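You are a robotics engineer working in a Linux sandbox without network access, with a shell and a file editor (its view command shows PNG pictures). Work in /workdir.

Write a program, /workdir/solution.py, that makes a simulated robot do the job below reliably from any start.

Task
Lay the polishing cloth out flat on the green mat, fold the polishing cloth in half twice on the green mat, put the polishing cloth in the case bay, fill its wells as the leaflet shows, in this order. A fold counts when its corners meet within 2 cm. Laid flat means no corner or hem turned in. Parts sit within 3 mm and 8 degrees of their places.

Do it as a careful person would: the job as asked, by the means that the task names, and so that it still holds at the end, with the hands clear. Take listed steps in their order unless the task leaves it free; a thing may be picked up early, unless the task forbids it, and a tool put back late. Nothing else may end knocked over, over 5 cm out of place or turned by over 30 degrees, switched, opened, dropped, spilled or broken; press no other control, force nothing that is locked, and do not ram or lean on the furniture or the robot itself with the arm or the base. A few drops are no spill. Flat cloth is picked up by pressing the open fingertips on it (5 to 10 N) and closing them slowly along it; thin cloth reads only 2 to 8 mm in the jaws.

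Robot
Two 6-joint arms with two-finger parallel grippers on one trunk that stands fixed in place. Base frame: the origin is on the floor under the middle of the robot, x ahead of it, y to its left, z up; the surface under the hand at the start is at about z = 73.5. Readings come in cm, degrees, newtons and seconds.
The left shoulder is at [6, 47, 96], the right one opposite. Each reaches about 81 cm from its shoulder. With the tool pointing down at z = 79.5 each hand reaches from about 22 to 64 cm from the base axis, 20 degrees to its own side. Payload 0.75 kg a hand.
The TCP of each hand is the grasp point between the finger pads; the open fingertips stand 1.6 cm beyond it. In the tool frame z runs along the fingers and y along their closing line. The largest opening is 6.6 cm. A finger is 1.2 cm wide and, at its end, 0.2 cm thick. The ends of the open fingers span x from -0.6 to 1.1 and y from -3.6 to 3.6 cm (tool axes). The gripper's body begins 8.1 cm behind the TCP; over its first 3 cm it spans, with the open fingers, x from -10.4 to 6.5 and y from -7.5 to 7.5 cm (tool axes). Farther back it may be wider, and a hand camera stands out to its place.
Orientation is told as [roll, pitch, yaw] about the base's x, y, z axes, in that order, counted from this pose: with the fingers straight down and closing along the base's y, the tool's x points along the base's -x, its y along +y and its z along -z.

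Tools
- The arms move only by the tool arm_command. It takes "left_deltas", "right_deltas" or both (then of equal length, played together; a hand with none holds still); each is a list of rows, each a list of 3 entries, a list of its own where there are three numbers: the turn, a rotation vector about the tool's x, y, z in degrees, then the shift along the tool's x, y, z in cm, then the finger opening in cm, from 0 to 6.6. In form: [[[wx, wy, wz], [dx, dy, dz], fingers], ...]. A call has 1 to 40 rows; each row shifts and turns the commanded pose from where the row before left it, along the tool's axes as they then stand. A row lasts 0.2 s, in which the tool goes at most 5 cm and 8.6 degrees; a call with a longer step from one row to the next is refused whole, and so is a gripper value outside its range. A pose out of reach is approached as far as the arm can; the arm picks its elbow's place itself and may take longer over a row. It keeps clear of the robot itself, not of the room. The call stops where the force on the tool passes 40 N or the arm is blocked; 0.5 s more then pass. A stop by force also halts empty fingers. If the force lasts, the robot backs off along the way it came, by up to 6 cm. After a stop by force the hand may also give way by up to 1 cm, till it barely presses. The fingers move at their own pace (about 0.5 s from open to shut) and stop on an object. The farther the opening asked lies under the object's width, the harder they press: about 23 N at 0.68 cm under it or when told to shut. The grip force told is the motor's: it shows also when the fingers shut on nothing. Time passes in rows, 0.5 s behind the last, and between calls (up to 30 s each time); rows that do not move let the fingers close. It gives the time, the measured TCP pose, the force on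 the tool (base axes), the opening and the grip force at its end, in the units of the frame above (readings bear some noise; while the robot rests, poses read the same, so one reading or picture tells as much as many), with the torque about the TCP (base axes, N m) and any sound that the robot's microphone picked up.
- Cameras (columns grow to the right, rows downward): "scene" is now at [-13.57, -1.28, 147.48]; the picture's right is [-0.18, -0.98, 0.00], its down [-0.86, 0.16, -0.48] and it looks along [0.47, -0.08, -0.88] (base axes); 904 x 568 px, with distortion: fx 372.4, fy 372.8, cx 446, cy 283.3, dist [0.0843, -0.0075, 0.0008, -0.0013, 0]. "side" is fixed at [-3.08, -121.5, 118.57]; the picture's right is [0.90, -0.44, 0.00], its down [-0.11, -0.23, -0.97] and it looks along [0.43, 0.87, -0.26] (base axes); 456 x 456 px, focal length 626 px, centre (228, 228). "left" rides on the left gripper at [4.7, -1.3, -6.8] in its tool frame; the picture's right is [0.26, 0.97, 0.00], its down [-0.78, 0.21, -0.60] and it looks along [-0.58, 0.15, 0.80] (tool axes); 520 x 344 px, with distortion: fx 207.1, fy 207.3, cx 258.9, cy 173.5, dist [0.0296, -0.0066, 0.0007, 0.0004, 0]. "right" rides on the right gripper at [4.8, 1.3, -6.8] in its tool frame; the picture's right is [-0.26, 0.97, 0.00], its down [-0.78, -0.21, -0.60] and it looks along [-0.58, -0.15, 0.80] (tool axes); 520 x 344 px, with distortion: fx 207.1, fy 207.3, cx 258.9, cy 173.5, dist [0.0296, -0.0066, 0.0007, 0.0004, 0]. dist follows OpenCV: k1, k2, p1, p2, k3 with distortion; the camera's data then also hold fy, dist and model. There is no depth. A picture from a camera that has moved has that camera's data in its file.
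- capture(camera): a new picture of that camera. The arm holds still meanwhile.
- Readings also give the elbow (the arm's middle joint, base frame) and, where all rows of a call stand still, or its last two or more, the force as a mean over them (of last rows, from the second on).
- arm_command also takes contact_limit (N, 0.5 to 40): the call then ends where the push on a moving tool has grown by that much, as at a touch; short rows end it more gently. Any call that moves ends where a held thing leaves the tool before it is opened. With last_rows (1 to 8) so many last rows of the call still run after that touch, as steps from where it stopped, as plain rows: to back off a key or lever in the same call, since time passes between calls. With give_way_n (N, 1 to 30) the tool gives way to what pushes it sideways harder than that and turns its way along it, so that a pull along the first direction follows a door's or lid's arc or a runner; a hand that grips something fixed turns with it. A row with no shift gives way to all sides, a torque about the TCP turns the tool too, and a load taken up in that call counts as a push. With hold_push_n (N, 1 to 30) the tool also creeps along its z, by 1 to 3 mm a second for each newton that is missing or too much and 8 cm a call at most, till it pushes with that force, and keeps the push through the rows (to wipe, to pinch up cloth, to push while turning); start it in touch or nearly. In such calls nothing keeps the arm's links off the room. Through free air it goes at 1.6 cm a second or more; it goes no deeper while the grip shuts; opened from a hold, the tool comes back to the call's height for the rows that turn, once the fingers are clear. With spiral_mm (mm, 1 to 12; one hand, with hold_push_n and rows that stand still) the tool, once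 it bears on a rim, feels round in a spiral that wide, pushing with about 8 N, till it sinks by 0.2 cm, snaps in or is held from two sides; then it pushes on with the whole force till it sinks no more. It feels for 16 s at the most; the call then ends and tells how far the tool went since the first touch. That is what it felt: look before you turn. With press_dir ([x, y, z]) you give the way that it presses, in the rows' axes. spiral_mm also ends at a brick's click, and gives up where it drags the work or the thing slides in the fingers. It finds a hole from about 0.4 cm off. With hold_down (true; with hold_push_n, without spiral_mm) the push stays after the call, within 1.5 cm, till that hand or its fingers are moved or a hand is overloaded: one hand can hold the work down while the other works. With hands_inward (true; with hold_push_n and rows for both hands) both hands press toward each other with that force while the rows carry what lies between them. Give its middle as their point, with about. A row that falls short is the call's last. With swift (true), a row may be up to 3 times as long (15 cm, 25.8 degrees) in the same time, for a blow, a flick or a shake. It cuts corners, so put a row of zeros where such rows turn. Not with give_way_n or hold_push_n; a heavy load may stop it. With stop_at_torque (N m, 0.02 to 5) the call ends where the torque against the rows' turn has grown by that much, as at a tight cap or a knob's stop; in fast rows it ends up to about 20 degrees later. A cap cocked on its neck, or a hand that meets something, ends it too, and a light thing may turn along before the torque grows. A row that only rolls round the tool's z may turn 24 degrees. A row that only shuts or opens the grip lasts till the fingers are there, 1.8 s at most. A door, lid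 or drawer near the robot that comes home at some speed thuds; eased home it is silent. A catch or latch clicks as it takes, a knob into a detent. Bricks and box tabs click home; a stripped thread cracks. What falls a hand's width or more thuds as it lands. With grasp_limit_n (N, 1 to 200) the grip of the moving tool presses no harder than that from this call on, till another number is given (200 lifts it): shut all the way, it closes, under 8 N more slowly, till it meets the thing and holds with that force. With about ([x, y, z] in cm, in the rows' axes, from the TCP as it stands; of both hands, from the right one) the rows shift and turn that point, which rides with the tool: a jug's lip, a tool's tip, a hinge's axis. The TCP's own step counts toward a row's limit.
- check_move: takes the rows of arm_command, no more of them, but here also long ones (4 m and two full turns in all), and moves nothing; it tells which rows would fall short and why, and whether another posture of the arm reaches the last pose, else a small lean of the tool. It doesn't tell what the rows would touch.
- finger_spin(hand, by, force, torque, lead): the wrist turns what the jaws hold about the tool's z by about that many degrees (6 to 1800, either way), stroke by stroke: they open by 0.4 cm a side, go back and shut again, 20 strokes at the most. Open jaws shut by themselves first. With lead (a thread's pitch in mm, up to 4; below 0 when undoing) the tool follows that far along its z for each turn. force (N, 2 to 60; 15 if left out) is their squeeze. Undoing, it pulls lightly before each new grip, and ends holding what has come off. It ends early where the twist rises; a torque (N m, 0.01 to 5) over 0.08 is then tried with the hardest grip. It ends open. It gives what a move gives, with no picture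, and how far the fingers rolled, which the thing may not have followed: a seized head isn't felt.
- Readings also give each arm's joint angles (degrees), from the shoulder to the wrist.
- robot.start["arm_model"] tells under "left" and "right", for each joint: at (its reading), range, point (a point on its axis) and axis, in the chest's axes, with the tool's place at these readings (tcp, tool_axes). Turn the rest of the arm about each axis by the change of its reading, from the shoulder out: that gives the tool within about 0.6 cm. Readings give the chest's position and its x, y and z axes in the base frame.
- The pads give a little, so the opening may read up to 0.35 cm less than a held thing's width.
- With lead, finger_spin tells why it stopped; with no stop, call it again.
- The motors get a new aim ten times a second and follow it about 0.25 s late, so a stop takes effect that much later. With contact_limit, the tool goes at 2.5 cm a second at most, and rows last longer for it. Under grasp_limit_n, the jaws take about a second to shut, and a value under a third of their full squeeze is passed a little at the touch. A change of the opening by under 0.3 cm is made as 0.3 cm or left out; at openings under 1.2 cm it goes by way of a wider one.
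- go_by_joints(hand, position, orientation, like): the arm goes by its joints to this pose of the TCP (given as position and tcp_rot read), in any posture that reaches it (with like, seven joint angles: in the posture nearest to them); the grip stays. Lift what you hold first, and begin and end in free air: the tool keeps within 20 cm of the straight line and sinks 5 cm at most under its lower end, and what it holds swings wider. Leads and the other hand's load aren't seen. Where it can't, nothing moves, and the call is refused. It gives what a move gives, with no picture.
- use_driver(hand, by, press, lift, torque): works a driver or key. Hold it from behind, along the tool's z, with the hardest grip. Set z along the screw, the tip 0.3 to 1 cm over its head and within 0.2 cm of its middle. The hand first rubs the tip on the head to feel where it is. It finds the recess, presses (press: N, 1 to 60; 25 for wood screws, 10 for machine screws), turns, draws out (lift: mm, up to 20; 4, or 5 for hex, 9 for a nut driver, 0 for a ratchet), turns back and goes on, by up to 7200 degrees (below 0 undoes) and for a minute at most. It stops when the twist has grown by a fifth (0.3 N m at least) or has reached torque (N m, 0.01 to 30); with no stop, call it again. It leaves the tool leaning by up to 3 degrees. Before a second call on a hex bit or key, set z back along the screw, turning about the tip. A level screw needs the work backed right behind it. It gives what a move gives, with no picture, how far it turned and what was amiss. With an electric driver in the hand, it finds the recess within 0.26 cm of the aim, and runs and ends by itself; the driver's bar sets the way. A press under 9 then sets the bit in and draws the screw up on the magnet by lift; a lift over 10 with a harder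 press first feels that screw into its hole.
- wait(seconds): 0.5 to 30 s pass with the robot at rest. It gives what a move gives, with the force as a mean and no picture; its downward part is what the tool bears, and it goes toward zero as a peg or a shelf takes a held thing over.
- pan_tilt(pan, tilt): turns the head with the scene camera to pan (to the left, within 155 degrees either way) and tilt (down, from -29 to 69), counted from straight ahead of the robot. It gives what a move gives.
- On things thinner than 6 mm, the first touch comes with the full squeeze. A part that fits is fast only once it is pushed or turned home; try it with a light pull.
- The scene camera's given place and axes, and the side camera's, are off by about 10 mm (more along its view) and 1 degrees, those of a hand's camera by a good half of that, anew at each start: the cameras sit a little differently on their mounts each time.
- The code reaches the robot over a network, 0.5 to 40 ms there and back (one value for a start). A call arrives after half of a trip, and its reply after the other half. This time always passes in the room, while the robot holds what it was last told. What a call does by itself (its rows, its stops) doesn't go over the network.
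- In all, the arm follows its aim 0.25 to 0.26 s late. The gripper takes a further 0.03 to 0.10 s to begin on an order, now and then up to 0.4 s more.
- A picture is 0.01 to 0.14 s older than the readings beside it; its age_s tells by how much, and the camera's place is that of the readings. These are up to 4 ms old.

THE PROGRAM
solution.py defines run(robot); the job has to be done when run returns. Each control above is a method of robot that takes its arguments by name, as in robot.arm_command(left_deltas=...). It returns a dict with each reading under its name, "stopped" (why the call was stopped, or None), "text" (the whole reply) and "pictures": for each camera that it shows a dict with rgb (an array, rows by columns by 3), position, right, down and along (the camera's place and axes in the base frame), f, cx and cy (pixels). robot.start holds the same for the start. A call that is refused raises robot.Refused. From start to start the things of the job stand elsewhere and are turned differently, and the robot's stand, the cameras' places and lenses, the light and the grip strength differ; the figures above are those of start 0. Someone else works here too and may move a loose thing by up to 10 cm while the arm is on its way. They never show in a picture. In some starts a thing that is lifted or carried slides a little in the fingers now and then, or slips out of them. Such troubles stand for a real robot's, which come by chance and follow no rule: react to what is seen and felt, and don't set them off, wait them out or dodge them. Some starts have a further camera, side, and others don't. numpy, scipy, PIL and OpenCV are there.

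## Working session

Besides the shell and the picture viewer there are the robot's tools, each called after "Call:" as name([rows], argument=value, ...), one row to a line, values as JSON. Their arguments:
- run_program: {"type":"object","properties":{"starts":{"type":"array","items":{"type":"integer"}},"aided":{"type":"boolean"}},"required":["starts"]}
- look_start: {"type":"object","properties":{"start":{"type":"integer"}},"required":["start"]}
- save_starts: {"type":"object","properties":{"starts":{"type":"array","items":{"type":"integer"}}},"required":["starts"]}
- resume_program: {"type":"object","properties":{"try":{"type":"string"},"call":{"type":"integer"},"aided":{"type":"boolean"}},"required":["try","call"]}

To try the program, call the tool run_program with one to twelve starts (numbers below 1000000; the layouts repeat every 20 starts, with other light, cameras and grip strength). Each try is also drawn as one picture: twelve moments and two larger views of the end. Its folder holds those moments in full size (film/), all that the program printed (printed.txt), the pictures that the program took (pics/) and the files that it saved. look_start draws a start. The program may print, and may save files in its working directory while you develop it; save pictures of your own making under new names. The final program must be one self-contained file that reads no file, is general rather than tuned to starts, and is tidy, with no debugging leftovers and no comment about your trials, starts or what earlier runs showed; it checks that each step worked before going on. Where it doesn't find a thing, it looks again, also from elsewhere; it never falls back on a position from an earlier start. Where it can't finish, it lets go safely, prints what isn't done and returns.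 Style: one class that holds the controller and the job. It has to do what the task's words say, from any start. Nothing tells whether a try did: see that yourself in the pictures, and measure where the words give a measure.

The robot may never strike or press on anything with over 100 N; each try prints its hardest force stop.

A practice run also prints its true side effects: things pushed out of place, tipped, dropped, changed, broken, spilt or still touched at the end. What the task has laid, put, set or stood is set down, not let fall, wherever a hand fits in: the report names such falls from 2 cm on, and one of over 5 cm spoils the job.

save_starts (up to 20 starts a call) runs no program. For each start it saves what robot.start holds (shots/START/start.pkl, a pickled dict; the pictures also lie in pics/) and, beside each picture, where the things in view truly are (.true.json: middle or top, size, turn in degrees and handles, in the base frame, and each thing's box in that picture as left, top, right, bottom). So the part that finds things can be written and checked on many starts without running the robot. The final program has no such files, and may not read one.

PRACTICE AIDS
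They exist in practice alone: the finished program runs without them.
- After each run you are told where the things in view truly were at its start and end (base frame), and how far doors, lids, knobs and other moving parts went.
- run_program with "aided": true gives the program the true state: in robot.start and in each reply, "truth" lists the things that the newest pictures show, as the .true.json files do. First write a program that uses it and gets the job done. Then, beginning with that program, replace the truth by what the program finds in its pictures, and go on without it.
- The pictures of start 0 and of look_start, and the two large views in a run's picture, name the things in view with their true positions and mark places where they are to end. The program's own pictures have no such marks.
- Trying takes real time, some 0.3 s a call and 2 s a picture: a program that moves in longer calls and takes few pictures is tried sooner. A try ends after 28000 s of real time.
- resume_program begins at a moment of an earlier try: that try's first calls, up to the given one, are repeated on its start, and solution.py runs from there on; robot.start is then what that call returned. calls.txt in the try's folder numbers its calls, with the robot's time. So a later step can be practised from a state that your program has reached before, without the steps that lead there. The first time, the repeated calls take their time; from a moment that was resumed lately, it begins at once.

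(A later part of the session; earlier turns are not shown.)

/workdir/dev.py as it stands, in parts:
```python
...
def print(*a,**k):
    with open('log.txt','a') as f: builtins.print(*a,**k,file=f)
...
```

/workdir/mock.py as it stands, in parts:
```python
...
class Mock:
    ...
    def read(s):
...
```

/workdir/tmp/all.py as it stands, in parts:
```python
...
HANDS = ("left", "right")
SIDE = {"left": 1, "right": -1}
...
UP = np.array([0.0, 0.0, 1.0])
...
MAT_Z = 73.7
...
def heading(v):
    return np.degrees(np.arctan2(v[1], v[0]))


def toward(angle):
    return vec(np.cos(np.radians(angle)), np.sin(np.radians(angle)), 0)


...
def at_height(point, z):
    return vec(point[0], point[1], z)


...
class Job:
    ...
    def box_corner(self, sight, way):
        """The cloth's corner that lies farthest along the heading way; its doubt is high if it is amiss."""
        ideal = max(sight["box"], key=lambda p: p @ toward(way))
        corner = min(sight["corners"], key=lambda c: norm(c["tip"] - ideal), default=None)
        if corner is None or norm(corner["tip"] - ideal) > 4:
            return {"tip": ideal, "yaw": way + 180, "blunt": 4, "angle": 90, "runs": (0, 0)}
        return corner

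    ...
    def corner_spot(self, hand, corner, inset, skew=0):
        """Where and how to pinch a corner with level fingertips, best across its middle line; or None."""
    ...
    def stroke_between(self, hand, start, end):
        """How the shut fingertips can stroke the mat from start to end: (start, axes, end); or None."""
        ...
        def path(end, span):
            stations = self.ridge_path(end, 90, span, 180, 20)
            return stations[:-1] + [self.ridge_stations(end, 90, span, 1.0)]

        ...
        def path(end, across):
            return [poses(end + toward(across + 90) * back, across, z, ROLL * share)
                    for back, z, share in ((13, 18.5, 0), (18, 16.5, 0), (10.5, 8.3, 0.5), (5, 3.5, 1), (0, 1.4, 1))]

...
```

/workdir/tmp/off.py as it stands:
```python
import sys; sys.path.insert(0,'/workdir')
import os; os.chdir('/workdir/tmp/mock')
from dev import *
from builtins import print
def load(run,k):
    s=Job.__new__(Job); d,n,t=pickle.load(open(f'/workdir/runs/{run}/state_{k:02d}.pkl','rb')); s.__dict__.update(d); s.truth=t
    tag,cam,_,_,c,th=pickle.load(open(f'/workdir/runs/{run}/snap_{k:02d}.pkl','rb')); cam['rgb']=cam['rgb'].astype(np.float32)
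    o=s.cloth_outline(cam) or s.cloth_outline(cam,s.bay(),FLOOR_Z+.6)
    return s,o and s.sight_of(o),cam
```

View /workdir/tmp/m.png

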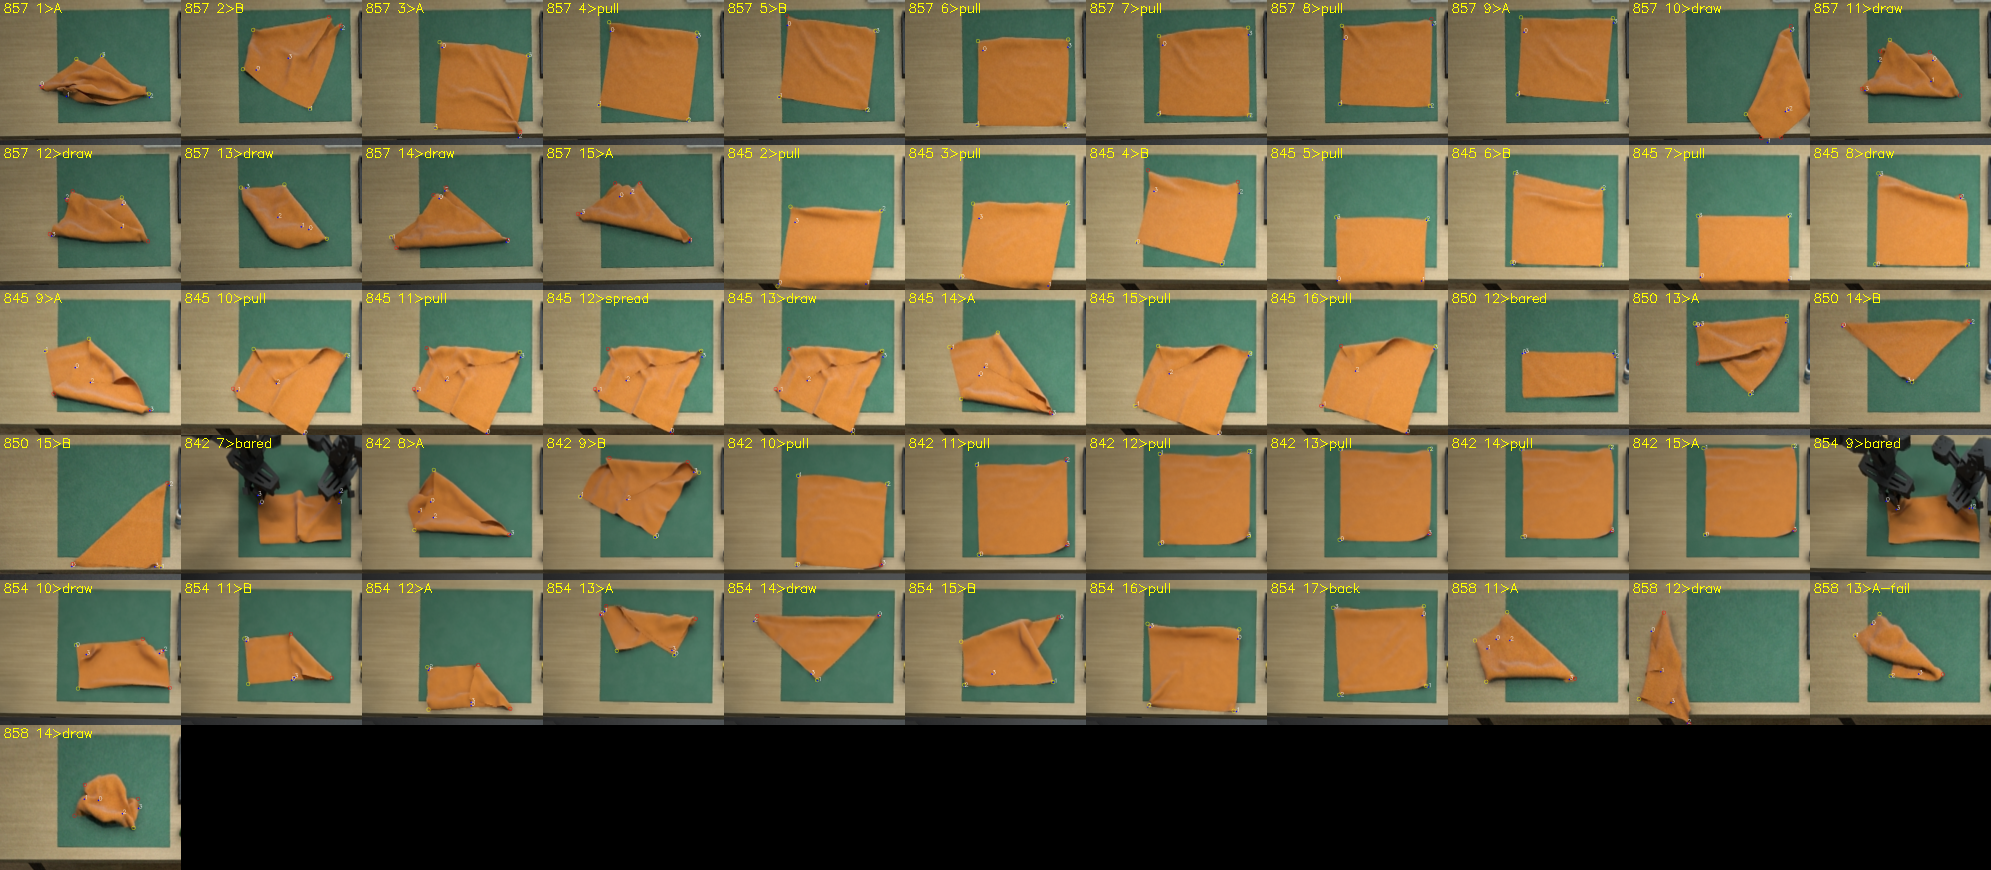

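```bash
cd /workdir && python3 - <<'E'
import glob,os,re,time
t0=min(os.path.getmtime(f) for f in glob.glob('runs/122_*/snap_00.pkl'))
for d in sorted(glob.glob('runs/122_*')):
    T={int(k):float(t) for k,t in re.findall(r'SNAP (\d+) \S+ t=(\S+)',open(d+'/log.txt',errors='ignore').read())}
    ks=sorted(T); w=[os.path.getmtime(d+'/snap_%02d.pkl'%k)-t0 for k in ks]
    print(d[-3:],'wall %.0f..%.0f'%(w[0],w[-1]),'sim %.0f'%T[ks[-1]],'rate %.2f'%((T[ks[-1]]-T[0])/(w[-1]-w[0])),'last %.2f'%((T[ks[-1]]-T[ks[-3]])/(w[-1]-w[-3])))
E
grep -a -h "R stow_cloth" runs/1[0-2]*/log.txt | awk '{print $3,$4}' | sort | uniq -c | tr '\n' '|'; for f in runs/1[0-2]*/log.txt; do grep -a -q "R stow_cloth False" $f && echo ${f:5:12} $(grep -a "R stow_cloth\|R fold_again True" $f | sed 's/\[[^]]*\]//; s/@.*//; s/R stow_cloth//; s/R fold_again True/F2/' | tr '\n' '|'); done
cat > tmp/t1.py <<'E'
exec(open('/workdir/tmp/off.py').read())
for run,k in (('122_start850',6),('122_start850',11),('122_start854',8)):
    s,sight,cam=load(run,k)
    corners = {h: s.box_corner(sight, 45 * SIDE[h]) for h in HANDS}
    ahead = toward(heading(corners["left"]["tip"] - corners["right"]["tip"]) - 90)
    for places in (((5.2, 2.4), (1.4, 2.4)),((2.1, 2.1), (4.8, 4.8))):
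        print(run,k,[[s.stroke_between(h, *(at_height(c["tip"] - ahead * b - np.cross(UP, ahead) * SIDE[h] * (i+m), MAT_Z) for b,i in places)) is not None for m in (0,1,2,3,4)] for h,c in corners.items()], (corners['right']['tip']-s.mat).round(1), [s.corner_spot('right',dict(corners['right'],tip=corners['right']['tip']+ahead*a),.65) is not None for a in (0,3.5)])
E
python3 tmp/t1.py
```

```text
840 wall 142..1224 sim 605 rate 0.53 last 0.56
842 wall 140..1119 sim 583 rate 0.57 last 0.81
844 wall 3..1177 sim 618 rate 0.51 last 0.57
845 wall 143..1159 sim 619 rate 0.58 last 0.68
846 wall 132..903 sim 426 rate 0.52 last 0.53
847 wall 2..551 sim 261 rate 0.43 last 0.38
850 wall 6..1136 sim 589 rate 0.50 last 0.55
854 wall 142..1181 sim 613 rate 0.56 last 0.65
856 wall 0..891 sim 428 rate 0.45 last 0.38
857 wall 0..1189 sim 619 rate 0.50 last 0.68
858 wall 127..1163 sim 580 rate 0.54 last 0.59
859 wall 8..908 sim 431 rate 0.45 last 0.38
      5 False -|      5 False 0.00|      1 False 0.15|      1 False 0.16|      4 False 0.17|      4 False 0.18|      6 False 0.19|      4 False 0.20|      1 False 0.21|      3 False a239|      1 True 0.18|      1 True 0.24|      1 True 0.26|      2 True 0.31|      1 True 0.32|      1 True 0.34|      2 True 0.35|      3 True 0.37|      3 True 0.38|      1 True 0.39|      2 True 0.40|      1 True 0.41|      4 True 0.42|      1 True 0.43|      1 True 0.46|     29 True None|102_start512 F2 a239 t=213| False a239 t=220| False a239 t=228| False a239 t=236|
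107_start618 F2 0.70/0.22 a234 SP 2.06 | False 0.19 a234 SP 2.86 | True 0.32 a226 SP 2.81 |F2 0.16/0.26 a234 SP 2.14 |
111_start700 F2 0.29/0.27 a232 SP 3.72 | False 0.20 a238 SP 4.43 |
111_start702 F2 0.32/0.39 a229 SP 2.88 | False 0.19 a232 SP 3.69 |
111_start704 F2 0.32/0.28 a230 SP 2.44 | False 0.17 a233 SP 2.62 |
111_start706 F2 0.36/0.24 a231 SP 3.02 | False 0.18 a232 SP 3.62 |
111_start707 F2 0.35/0.35 a228 SP 3.79 | False 0.20 a235 SP 4.01 |
111_start716 F2 0.22/0.33 a249 SP 12.71 | False 0.20 a244 SP 12.79 |
112_start724 False - a220 SP 6.52 |
112_start733 F2 0.15/0.23 a227 SP 4.26 | False 0.00 a241 SP 4.62 |
112_start737 False - a237 SP 5.42 |
112_start738 F2 0.15/0.22 a241 SP 8.65 | False 0.15 a242 SP 8.86 |
112_start739 False - a215 SP 6.27 |
113_start742 F2 0.21/0.60 a224 SP 4.06 | False 0.00 a227 SP 3.79 |
113_start744 F2 0.22/0.25 a255 SP 8.22 | False - a255 SP 8.22 |
113_start746 F2 0.38/0.24 a243 SP 6.70 | False 0.17 a241 SP 7.87 |
113_start756 F2 0.19/0.42 a249 SP 9.17 | False 0.17 a246 SP 9.86 |
113_start757 F2 0.72/0.24 a217 SP 1.55 | False 0.00 a235 SP 2.38 |
114_start771 F2 0.23 a233 SP 3.41 | False - a233 SP 3.41 |
114_start776 F2 0.28 a225 SP 4.92 | False 0.00 a222 SP 4.56 |
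119_start783 F2 0.35/0.27 a231 SP 11.55 | False 0.19 a237 SP 11.05 | False 0.19 a243 SP 11.70 |
119_start786 F2 0.18/0.18 a251 SP 8.97 | False 0.18 a247 SP 8.47 | False 0.18 a256 SP 10.47 |
119_start796 F2 0.17/0.17 a247 SP 14.47 | False 0.17 a245 SP 15.12 | False 0.20 a249 SP 15.30 |
119_start797 F2 0.19/0.19 a236 SP 2.50 | False 0.16 a238 SP 2.86 | False 0.00 a246 SP 3.16 |
119_start799 F2 0.18/0.18 a261 SP 13.17 | False 0.18 a257 SP 13.36 | False 0.21 a254 SP 13.81 |
122_start844 F2 0.22/0.30 a230 SP 2.04 | False 0.19 a234 SP 2.32 | False 0.19 a237 SP 3.33 |
122_start850 6 [[True, True, True, True, True], [False, True, True, True, True]] [  1.8 -15.4   0.1] [True, True]
122_start850 6 [[True, True, True, True, True], [True, True, True, True, True]] [  1.8 -15.4   0.1] [True, True]
122_start850 11 [[True, True, True, True, True], [False, False, False, True, True]] [  0.7 -17.8   0.1] [True, True]
122_start850 11 [[True, True, True, True, True], [True, True, True, True, True]] [  0.7 -17.8   0.1] [True, True]
122_start854 8 [[True, True, True, True, True], [False, False, False, True, True]] [  1.7 -17.1   0.1] [True, True]
122_start854 8 [[True, True, True, True, True], [True, True, True, True, True]] [  1.7 -17.1   0.1] [True, True]
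```

```bash
cd /workdir && cat src/90_job.py && cat src/45_flat.py
```

```text
    # ---------------------------------------------------------------- the job

    def is_strip(self, sight):
        """Whether the once folded cloth has the outline that it has where its corners meet."""
        width, length = sight["sides"]
        return (428 - 3 * self.lenience < sight["area"] < 456 + 4 * self.lenience and width < 15.75 + self.lenience / 4
                and 29 < length < 30.95 + self.lenience / 10
                and max(corner["angle"] for corner in self.square_corners(sight)) < 104 + 2 * self.lenience)

    def is_square(self, sight):
        """Whether the twice folded cloth lies on the mat with the outline that it has where its corners meet."""
        return (abs(sight["area"] - 227) < 16 + 3 * self.lenience and sight["sides"][1] < 16.2 + self.lenience / 4
                and self.overhang(sight) < 2)

    def is_in_bay(self, sight):
        if self.overhang(sight) < 2 or not self.survey():
            return False
        local = (sight["outline"] - self.bay()) @ self.case_axes
        self.trace("R in bay: area %.0f from %s to %s" % (sight["area"], local.min(0)[:2], local.max(0)[:2]), [])
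        return sight["area"] > 120 and np.percentile(np.abs(local[:, :2]).max(1), 90) < 10.4

    def corners_meet(self):
        """Whether a close look into the bay shows one square corner at the cloth's open end, and no layer set back."""
        point = self.in_case(0, 4, FLOOR_Z + 16)
        axes = self.leaning("right", point, 60)
        if axes is None:
            return False
        self.approach({"right": (point, axes)}, OPEN)
        camera = self.look("right")
        outline = self.cloth_outline(camera, self.bay(), FLOOR_Z + 0.4)
        if outline is None:
            return False
        sight = self.sight_of(outline)
        corner = self.box_corner(sight, 45)
        step = self.layer_step(camera, sight["outline"], 90 + wrap(heading(sight["box"][1] - sight["box"][0]), 90))
        self.trace("R neat? step %.2f angle %.0f blunt %.1f sides %s" % (step, corner["angle"], corner["blunt"], np.round(sight["sides"], 1)), [])
        self.last_camera = camera
        return step < 0.85 and corner["angle"] < 98 and corner["blunt"] < 0.8 and sight["sides"][1] < 16.5

    def attempt(self, step, *arguments):
        """Do one step with the cloth, lay down what is still held and look at the outcome."""
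        step(*arguments)
        self.put_down()
        return self.see_cloth()

    def fold_and_stow(self, sight):
        """Go on from the flat cloth for as long as each step comes out right; gives the last sight of it."""
        self.fold_heading = -90
        sight = self.attempt(self.fold_once, sight)
        self.true_crease = bool(sight) and self.is_strip(sight)
        for _ in range(2):
            if sight and self.is_strip(sight):
                sight = self.attempt(self.fold_again, sight)
        for bite in (2.0, 2.4, 2.8):
            if sight and self.is_square(sight):
                sight = self.attempt(self.stow_cloth, sight, bite)
        return sight

    def do_cloth(self):
        """Lay the cloth flat, fold it twice and stow it; a fold that is amiss is opened and made anew."""
        sight = None
        for count in self.in_time(range(ROUNDS)):
            self.lenience = min(count // 2, 3)
            sight = self.lay_flat(self.unfold(sight) if sight else 0)
            self.done = STEPS[:1] if sight else []
            sight = sight and self.fold_and_stow(sight)
            if sight is None:
                return False
            if self.is_in_bay(sight):
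                self.done.append(STEPS[2])
                if self.corners_meet():
                    self.done.append(STEPS[1])
                    break
        return STEPS[2] in self.done

    def fill_well(self, name):
        """Take a part to its well and see that it stands in it; what goes wrong is tried again."""
        home, crooked = None, None
        for _ in range(6):
            if not (self.survey(crooked=crooked) and (name in self.places or self.look_round(name))):
                continue
            home = self.places[name][0] if home is None else home
            try:
                if self.take_part(name) and self.insert_part(name):
                    self.seated.append(name)
                    if not self.stands_crooked(name):
                        return True
                    crooked = self.seated.pop()
            finally:
                if self.held:
                    self.stand_back(name, home)
        return False

    def work(self):
        """Do the steps in their order, up to the first one that cannot be done."""
        self.park()
        if self.calibrate_head() and all(map(self.calibrate_arm, HANDS)) and self.survey() and self.do_cloth():
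            self.done += ["seat the " + name for name in takewhile(self.fill_well, PARTS)]

    def run(self):
        """Do the job; however it ends, let go, draw the hands back and tell what is not done."""
        try:
            self.work()
        except self.robot.Refused as refusal:
            print("The robot refused a call:", refusal)
        finally:
            self.put_down()
            self.park()
            missing = [step for step in STEPS if step not in self.done]
            print("Not done: " + "; ".join(missing) if missing else "All steps are done.")

    # ----------------------------------------------------- laying it out flat

    def in_time(self, tries):
        """The tries for as long as there is time left for the cloth."""
        return takewhile(lambda _: self.reading["clock"] < PATIENCE, tries)

    def laying_line(self):
        """The y at which to lay the cloth, and the x up to which the hands then reach its far corners."""
        def rated(y):
            spot = self.corner_spot("right", {"tip": vec(self.mat[0] - 15.5, y - 15.5, MAT_Z), "yaw": 45}, INSET)
            x = self.farthest_hem(y)
            return (abs(y - self.mat[1]) + 4 * max(0, self.mat[0] + 12.5 - x)
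                    + (20 if spot is None else abs(wrap(yaw_of(spot[1]) - 45, 180)) / 10)), y, x

        self.line = self.line or min(map(rated, self.mat[1] + np.arange(-2.4, 2.5, 0.8)))[1:]
        return self.line

    def farthest_hem(self, y):
        """The x up to which both hands can stroke out the far corners of a cloth whose middle is at y."""
        for x in self.mat[0] + np.arange(13, -2, -0.5):
            points = {h: vec(x - 0.9, y + SIDE[h] * (CLOTH / 2 - 0.9), MAT_Z) for h in HANDS}
            if all(self.stroke_between(h, point, point) for h, point in points.items()):
                break
        return x

    def square_corners(self, sight):
        """The corners of a cloth that lies about square: far left, near left, near right, far right."""
        return [self.box_corner(sight, way) for way in (45, 135, 225, 315)]

    def is_flat(self, sight, lenience=0):
        corners = self.square_corners(sight)
        tips = np.array([c["tip"] for c in corners])
        hems = norm(tips - np.roll(tips, 1, 0))
        self.trace("flat? area %.0f hems %s angles %s blunt %s over %.1f" % (sight["area"], hems.round(1), np.round([c["angle"] for c in corners]), np.round([c["blunt"] for c in corners], 1), self.overhang(sight)), [])
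        return (sight["area"] > 862 - 15 * lenience and hems.min() > 28.5 - lenience / 2
                and all(60 < c["angle"] < 105 and c["blunt"] < 0.8 + lenience / 4 for c in corners)
                and self.overhang(sight) < 0.6 + lenience and abs(wrap(heading(tips[0] - tips[1]))) < 15)

    def is_nearly_flat(self, sight, pulled):
        """Whether pulling the far corners would do: they lie a little short, or the whole cloth lies too near."""
        corners = self.square_corners(sight)
        tips = np.array([c["tip"] for c in corners])
        hanging = tips[:, 0] < self.mat[0] - TABLE_EDGE + 1.5
        if hanging.any() and sight["area"] > max(600, 0.74 * np.prod(sight["sides"])):
            return True
        return (sight["area"] > (0.85 * np.prod(sight["sides"]) if hanging.any() else 740)
                and norm(tips - np.roll(tips, 1, 0))[[0, 2]].min() > 24.5
                and tips[[0, 3], 0].min() > min(self.mat[0] + 3.5, self.laying_line()[1] - 5)
                and all(hanging[i] or self.corner_doubt(corners[i]) < 1.5 for i in (1, 2))
                and all(self.own_doubt(c) < 2.5 and not (pulled and c["angle"] > 105) for c in corners[::3]))

    def held_doubts(self, corner):
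        """The doubts with which this corner was taken, if a hand has just let go of it."""
        return [doubt for point, doubt in self.let_go_at if norm((corner["tip"] - point)[:2]) < 3.2]

    def tries_at(self, corner):
        return sum(norm(corner["tip"] - tip) < 1.5 for tip in self.tried)

    def own_doubt(self, corner):
        """Like corner_doubt, but a good corner stays trusted however the fingers have bent it."""
        return min([self.corner_doubt(corner), 4] + [max(doubt, 0.9) for doubt in self.held_doubts(corner)])

    def drawing_goal(self):
        return vec(np.clip(self.mat[0] - 13, 34, 39), np.clip(self.mat[1] - 12, -5, 4), MAT_Z)

    def drag(self, hand, lift):
        """Bring the held corner down at the drawing goal, so that the cloth trails behind it.

        With lift, the cloth is first hung up and taken out over the mat.
        """
        goal = self.drawing_goal()
        if lift:
            point, yaw, _ = self.station(hand)
            run = self.on_mat(11, TABLE_END - 3) - goal if hand == "left" else vec(17, 14, 0)
            height = 36 if hand == "left" else 42
            tops = [goal + UP * height + run * share for share in np.arange(1, 0, -0.1)]
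            top = next((p for p in tops if self.leaning(hand, p + toward(45) * 2, yaw, 30) is not None), tops[-1])
            self.carry([{hand: (at_height(point, MAT_Z + height), yaw, 0)}, {hand: (top, yaw, 30)}])
        back = heading(self.aim(hand)[0] - goal)
        self.carry([{hand: self.held_station(hand, at_height(goal + toward(back) * gap, z), back)}
                    for gap, z in ((6, MAT_Z + 3), (2.5, MAT_Z + 0.8), (0, MAT_Z + 0.3))])
        self.trace("dragged", [hand])

    def draw_out(self, sight):
        """Draw the cloth across the mat by one corner, which straightens the hems that meet there.

        Best is a corner that points at the goal from afar, since the rest then stays behind and opens out.
        """
        goal = self.drawing_goal()

        def must_lift(hand, corner):
            way = corner["tip"] - goal
            return hand == "right" or norm(way) < 12 or abs(wrap(heading(way) - corner["yaw"])) > 110

        def cost(option):
            hand, c = option
            place = 5 if must_lift(hand, c) else max(0, (c["tip"] - goal) @ vec(1, 0.8, 0) - 14) / 6
            return min(self.corner_doubt(c), 4) + (hand == "right") + 3 * self.tries_at(c) + place

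        options = [(h, c) for c in sight["corners"] for h in HANDS if self.corner_spot(h, c, INSET)]
        if not options or self.surface(sight["outline"].mean(0)) == FLOOR_Z:
            return self.open_square(sight)
        hand, corner = min(options, key=cost)
        self.trace("draw out %s" % (corner["tip"] - self.mat), [])
        if self.take_corners({hand: corner}):
            self.drag(hand, must_lift(hand, corner))

    def hem_to_take(self, sight, wish, weight):
        """The two corners that look most like the ends of one hem: (cost, corners, way); or None.

        The way is 1 where the cloth lies ahead of that hem and -1 where behind; one against the wish costs weight.
        """
        options = []
        for left, right in permutations(sight["corners"], 2):
            hem = left["tip"] - right["tip"]
            if norm(hem) < 16 or abs(wrap(heading(hem) - 90)) > 75:
                continue
            line = right["tip"] + hem * np.linspace(0.1, 0.9, 9)[:, None]
            astray = norm(line[:, None] - sight["outline"]).min(1).max()
            way = -np.sign(np.cross(hem, sight["outline"].mean(0) - right["tip"])[2])
            cost = (sum(self.own_doubt(c) + 2 * self.tries_at(c) for c in (left, right)) + astray / 4
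                    + max((28.5 - norm(hem)) / 3, min((norm(hem) - 29.5) * 1.2, 5), 0) + weight * (way != wish)
                    + 1.5 * (not self.held_doubts(left) + self.held_doubts(right)))
            options.append((cost, {"left": left, "right": right}, way))
        options.sort(key=lambda option: option[0])
        return next((option for option in options if self.corner_spots(option[1], TIP_INSET)), None)

    def hem_stations(self, x, y, height, span, way, least=0):
        """Both hands on a hem that lies across at x, with the cloth toward way (1 ahead, -1 behind).

        A span wider than a hem reaches out to the left, away from the parts.
        """
        y += max(0, span - CLOTH) / 2
        return {h: self.held_station(h, vec(x, y + SIDE[h] * span / 2, MAT_Z + height), -SIDE[h] * (90 - 45 * way),
                                     least) for h in HANDS}

    def laying_path(self, span, way, brim):
        """The stations that lay the cloth down from its hanging height, trailing toward way; or None.

        Trailing behind, it is let down beside the table and drawn up over the edge, which smooths it. Trailing
        ahead, it is swung out and drawn a long way, which unrolls whatever is turned under; the held hem may
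        end up to brim beyond the table's edge.
        """
        (y, farthest), height, x = self.laying_line(), CLOTH + 4 + 1.5 * way, self.mat[0]
        far, brink = min(x + 10.5, farthest - 2), x - TABLE_EDGE - 4
        nearest = next(at for at in np.arange(TRUNK_X + 1, x, 0.5)
                       if all(self.leaning(h, vec(at - 0.5, y + SIDE[h] * 14, MAT_Z + 1)) is not None for h in HANDS))
        for short in np.arange(0, 15, 0.5):
            if way < 0:
                steps = ((x - 14, height, 25), (brink, height, 10), (brink, 20, 0), (brink + 12, 10, 0),
                         (far - short - 9, 3.5, 0), (far - short + 0.3, 1.8, 0), (far - short, 0.3, 0))
            else:
                out = x + 15 - short
                near = max(nearest, brink + max(6.5 - 2 * max(0, short - 1.5), 4 - brim))
                steps = ((out - 12, height, 25), (out, height, 25), (out - 10, 26, 20), (near + 8, 10, 0),
                         (near + 2, 4, 0), (near, 1.2, 0))
            path = [self.hem_stations(at, y, z, span, way, lean) for at, z, lean in steps]
            if self.ways_along(path[:2], 1) and self.ways_along(path[-2:], 1) and self.ways_along(path, 2):
                return path
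        return None

    def lay_out(self, corners, way, brim=0):
        """Hang the cloth from two corners and lay it down trailing toward way; gives the way it was laid, or 0.

        Where they prove not to be the ends of a hem, it is drawn over the table's edge to bare true corners.
        """
        path = self.take_corners(corners, TIP_INSET) and self.laying_path(CLOTH - 1, way, brim)
        if not path:
            return 0
        x, y, height = (path[0]["left"][0] + path[0]["right"][0]) / 2 - UP * (MAT_Z - 0.5)
        lifted = {h: (point + UP * 4, yaw, lean) for h, (point, yaw, lean) in zip(HANDS, map(self.station, HANDS))}
        gap = min(self.hand_gap() - 0.5, 25.5)
        if not (self.carry([lifted, self.hem_stations(x, y, CLOTH - 7, min(gap, 24), way, 25)], 3.5)
                and self.carry([self.hem_stations(x, y, height, gap, way, 25)], 1.4)):
            return 0
        span = self.draw_taut(lambda span: self.hem_stations(x, y, height, span, way, 25), gap + 1, 41.5, 3.45 + 0.35 * way)
        self.trace("hang %.1f way %d" % (span, way), HANDS)
        way = way if 25 < span < 31.5 else -1
        path = self.holds_all() and self.laying_path(span + 0.8, way, brim)
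        legs = path and (((path[:3], 3), (path[3:], 2.2)) if way < 0 else ((path[:1], 1), (path[1:3], 4.6), (path[3:], 2.2)))
        if not (legs and all(self.carry(*leg) and self.holds_all() for leg in legs)):
            return 0
        self.trace("laid", HANDS)
        self.let_go(*HANDS, opening=3.6)
        return way

    def stroke_between(self, hand, start, end):
        """How the shut fingertips can stroke the mat from start to end: (start, axes, end); or None."""
        far = max(start, end, key=lambda p: norm(p - self.shoulder[hand])) - UP * 1.2
        out = self.bearing(hand, far)
        for change in sorted(range(-90, 91, 30), key=abs):
            leaning = [turn(toward(out - 90) * lean) @ tool_axes(out + change) for lean in range(0, 47, 3)]
            leaning = [axes for axes in leaning if self.reaches(hand, far, axes, 1.5)]
            axes = next((axes for margin in (4, 2.5, 1.5) for axes in leaning if self.reaches(hand, far, axes, margin)), None)
            if axes is not None and min(self.clearance(p, axes, 0) for p in (start, end)) > 0.8:
                return start + UP * (0.1 + 0.49 * np.sin(np.radians(lean_of(axes)))), axes, end
        return None

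    def corner_stroke(self, hand, corner, near, goal):
        """The stroke (start, axes, end) that brings a far corner to goal; None if there is none.

        Where the corner is out of reach, the fingertips push it ahead from a place on the side hem toward near.
        """
        inward = toward(-135 * SIDE[hand]) * 1.3
        for back, short in [(0, 0), (0, 0.4), (0, 0.8)] + [(back, 0.4) for back in np.arange(1.5, 20, 1.5)]:
            aside = vec(0, -SIDE[hand] * min(back / 10, 0.7), 0)
            start = inward + aside + unit(near - corner["tip"]) * back if back else toward(corner["yaw"]) * 1.3
            stroke = self.stroke_between(hand, at_height(corner["tip"] + start, MAT_Z),
                                         goal + inward + aside - vec(back + short, 0, 0))
            if stroke is not None:
                return stroke
        return None

    def stroke(self, plan):
        """Press the shut fingertips on the cloth and slide them along {hand: (start, axes, end)}."""
        self.approach({h: (point + UP * 4.5, axes) for h, (point, axes, _) in plan.items()}, 0)
        self.touch_down({h: plan[h][:2] for h in plan})
        self.correct_touch({h: plan[h][:2] for h in plan}, 0.45)
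        self.slide({h: plan[h][2] for h in plan})
        self.lift_off(*plan)

    def stroke_corners(self, corners, stroke_for):
        """Look closely at {hand: corner}, then stroke each as stroke_for(hand, corner) plans it."""
        plan = {h: stroke_for(h, corners[h]) for h in HANDS}
        if None in plan.values():
            return
        self.approach({h: (point + UP * 6, axes) for h, (point, axes, _) in plan.items()}, OPEN)
        corners = {h: self.corner_from_hand(h, corners[h]) for h in HANDS}
        if None not in corners.values():
            plan = {h: stroke_for(h, corners[h]) or plan[h] for h in HANDS}
            self.trace("strokes %s" % [((p - self.mat)[:2].round(1), (e - self.mat)[:2].round(1)) for p, _, e in plan.values()], [])
            self.stroke(plan)

    def pull_corners(self, sight):
        """Stroke the far corners out to where they belong, which draws the whole cloth onto the mat.

        Where that is out of reach, corners that have just been let go are first smoothed as far as the hands get.
        """
        far_left, near_left, near_right, far_right = self.square_corners(sight)
        near = {"left": near_left["tip"], "right": near_right["tip"]}
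        middle = vec(np.clip(max(tip[0] for tip in near.values()) + CLOTH + 0.2, self.mat[0] + 12.4, self.mat[0] + 17),
                     np.clip((near["left"] + near["right"])[1] / 2, self.mat[1] - 2.4, self.mat[1] + 2), MAT_Z)
        if self.held_doubts(far_right) and self.laying_line()[1] < self.mat[0] + 12:
            middle[:2] = self.laying_line()[::-1]
        self.let_go_at = []
        corners = {h: dict(corner, tip=min(sight["outline"], key=lambda p: norm(p - corner["tip"])))
                   for h, corner in zip(HANDS, (far_left, far_right))}
        self.stroke_corners(corners, lambda h, corner: self.corner_stroke(
            h, corner, near[h], middle + vec(0, SIDE[h] * (CLOTH / 2 + 0.1), 0)))

    def is_rucked(self, sight):
        """Whether the far corners have been pushed far enough, but the near ones have followed too far."""
        tips = np.array([corner["tip"] for corner in self.square_corners(sight)]) - self.mat
        return (self.laying_line()[1] < self.mat[0] + 12 and tips[::3, 0].min() > 11
                and norm(tips[::3] - tips[1:3]).min() < CLOTH - 1.4)

    def draw_back(self, sight):
        """Stroke the near corners back, which takes the ruck out."""
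        far_left, near_left, near_right, far_right = self.square_corners(sight)
        goals = {"left": far_left["tip"] - vec(CLOTH, 0, 0), "right": far_right["tip"] - vec(CLOTH, 0, 0)}
        self.stroke_corners({"left": near_left, "right": near_right}, lambda h, corner: self.stroke_between(
            h, *(at_height(tip + toward(-45 * SIDE[h]) * 1.8, MAT_Z) for tip in (corner["tip"], goals[h]))))

    def spread_sides(self, sight):
        """Stroke the side hems apart a little behind the far corners, which opens the pleats left by the fingers."""
        far_left, near_left, near_right, far_right = (corner["tip"] for corner in self.square_corners(sight))
        across = unit(near_left - near_right)

        def strokes(edges):
            plan = {}
            for h, edge in edges.items():
                start = at_height(edge - across * SIDE[h] * 1.3, MAT_Z)
                end = start + across * (((near_left + near_right) / 2 - start) @ across + SIDE[h] * (CLOTH / 2 - 0.9))
                plan[h] = self.stroke_between(h, start, end)
            return None if None in plan.values() else plan

        places = [{"left": far_left + unit(near_left - far_left) * back, "right": far_right + unit(near_right - far_right) * back}
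                  for back in (6, 7.5, 4.5, 9, 11)]
        edges = next(filter(strokes, places), None)
        if edges is None:
            return
        self.approach({h: (point + UP * 6, axes) for h, (point, axes, _) in strokes(edges).items()}, OPEN)
        found = {h: self.edge_near(self.look_placed(h), edges[h], -across * SIDE[h]) for h in HANDS}
        if all(edge is not None for edge in found.values()):
            plan = strokes(found) or strokes(edges)
            if plan:
                self.trace("spread %s" % [((p - self.mat)[:2].round(1), (e - self.mat)[:2].round(1)) for p, _, e in plan.values()], [])
                self.stroke(plan)

    @staticmethod
    def is_doubled(sight):
        """Whether the cloth lies folded once, however rumpled, with its fold from left to right."""
        return sight["area"] > 330 and sight["sides"][0] < 19.5 and np.ptp(sight["outline"][:, 0]) < 21

    def open_strip(self, sight):
        """Lay a once folded cloth out by the corners of one layer, bared by a stroke; gives as lay_out does.

        Held by the upper layer it comes down with the same face up, so that a true crease guides the next fold.
        Held by the lower one it is turned over, which undoes a false crease.
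        """
        corners = {h: self.box_corner(sight, 45 * SIDE[h]) for h in HANDS}
        ahead = toward(heading(corners["left"]["tip"] - corners["right"]["tip"]) - 90)
        places = ((5.2, 2.4), (1.4, 2.4)) if self.true_crease else ((2.1, 2.1), (4.8, 4.8))
        plan = {h: self.stroke_between(h, *(at_height(corner["tip"] - ahead * back - np.cross(UP, ahead) * SIDE[h] * inset, MAT_Z)
                                            for back, inset in places)) for h, corner in corners.items()}
        if None not in plan.values():
            self.stroke(plan)
            if self.true_crease:
                corners = {h: dict(corner, tip=corner["tip"] + ahead * 3.5) for h, corner in corners.items()}
        self.peek("bared")
        return self.lay_out(corners, -1)

    def open_square(self, sight):
        """Hang a twice folded cloth up, best by the top layer of its open corner, and draw it out."""
        corners = sorted((self.box_corner(sight, self.fold_heading + way) for way in (135, 225, 45, 315)), key=self.tries_at)
        for corner, inset, hand in product(corners, (2.3, 3.5, 5, 8, 11), HANDS):
            if all(self.corner_spot(hand, corner, inset + more) for more in (0, 0.8)):
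                if self.take_corners({hand: corner}, inset):
                    self.drag(hand, True)
                return

    def unfold(self, sight):
        """Open a cloth that lies folded; gives the way that it was laid out, or 0."""
        laid = 0
        if sight["area"] < 330:
            self.open_square(sight)
        elif self.is_doubled(sight):
            laid = self.open_strip(sight)
        self.put_down()
        return laid

    def smooth(self, laid, lenience):
        """Stroke the cloth for as long as it is nearly flat and gains by it; gives (the last sight, whether to stop there)."""
        scores, pulls = [], 0
        while True:
            sight = self.see_cloth()
            if sight is None or self.is_flat(sight, min(lenience + max(0, pulls - 1) / 2, 1.5)):
                return sight, True
            scores.append(sight["area"] - 15 * max(0, self.overhang(sight)))
            if sum(np.diff(scores) < 8) > 2 or len(scores) > 8 or not self.is_nearly_flat(sight, pulls):
                return sight, False
            if laid and min(c["angle"] for c in self.square_corners(sight)[::3]) < 77:
                laid = 0
                self.spread_sides(sight)
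            elif self.is_rucked(sight):
                self.draw_back(sight)
            else:
                pulls += 1
                self.pull_corners(sight)

    def lay_flat(self, laid):
        """Lay the cloth out till it is seen to lie flat on the mat; gives that sight, or None.

        laid is the way that it has just been laid out, or 0.
        """
        ways = [laid]
        for attempt in self.in_time(range(LAYINGS)):
            sight, over = self.smooth(ways[-1], attempt // 4 / 2)
            if over:
                return sight
            hem = None if self.is_doubled(sight) else self.hem_to_take(sight, -ways[-1] or -1, 6 if ways[-1] else 2)
            self.trace("hem %s" % (hem and (round(hem[0], 1), hem[2]),), [])
            if hem and hem[0] < (13 if self.tried else 2.5) and ways[-2:] != [hem[2]] * 2:
                ways.append(self.lay_out(*hem[1:], np.clip((sight["area"] - 550) / 25, -2, 7)))
            else:
                ways.append(0)
                self.draw_out(sight)
            self.put_down()
        return None
```

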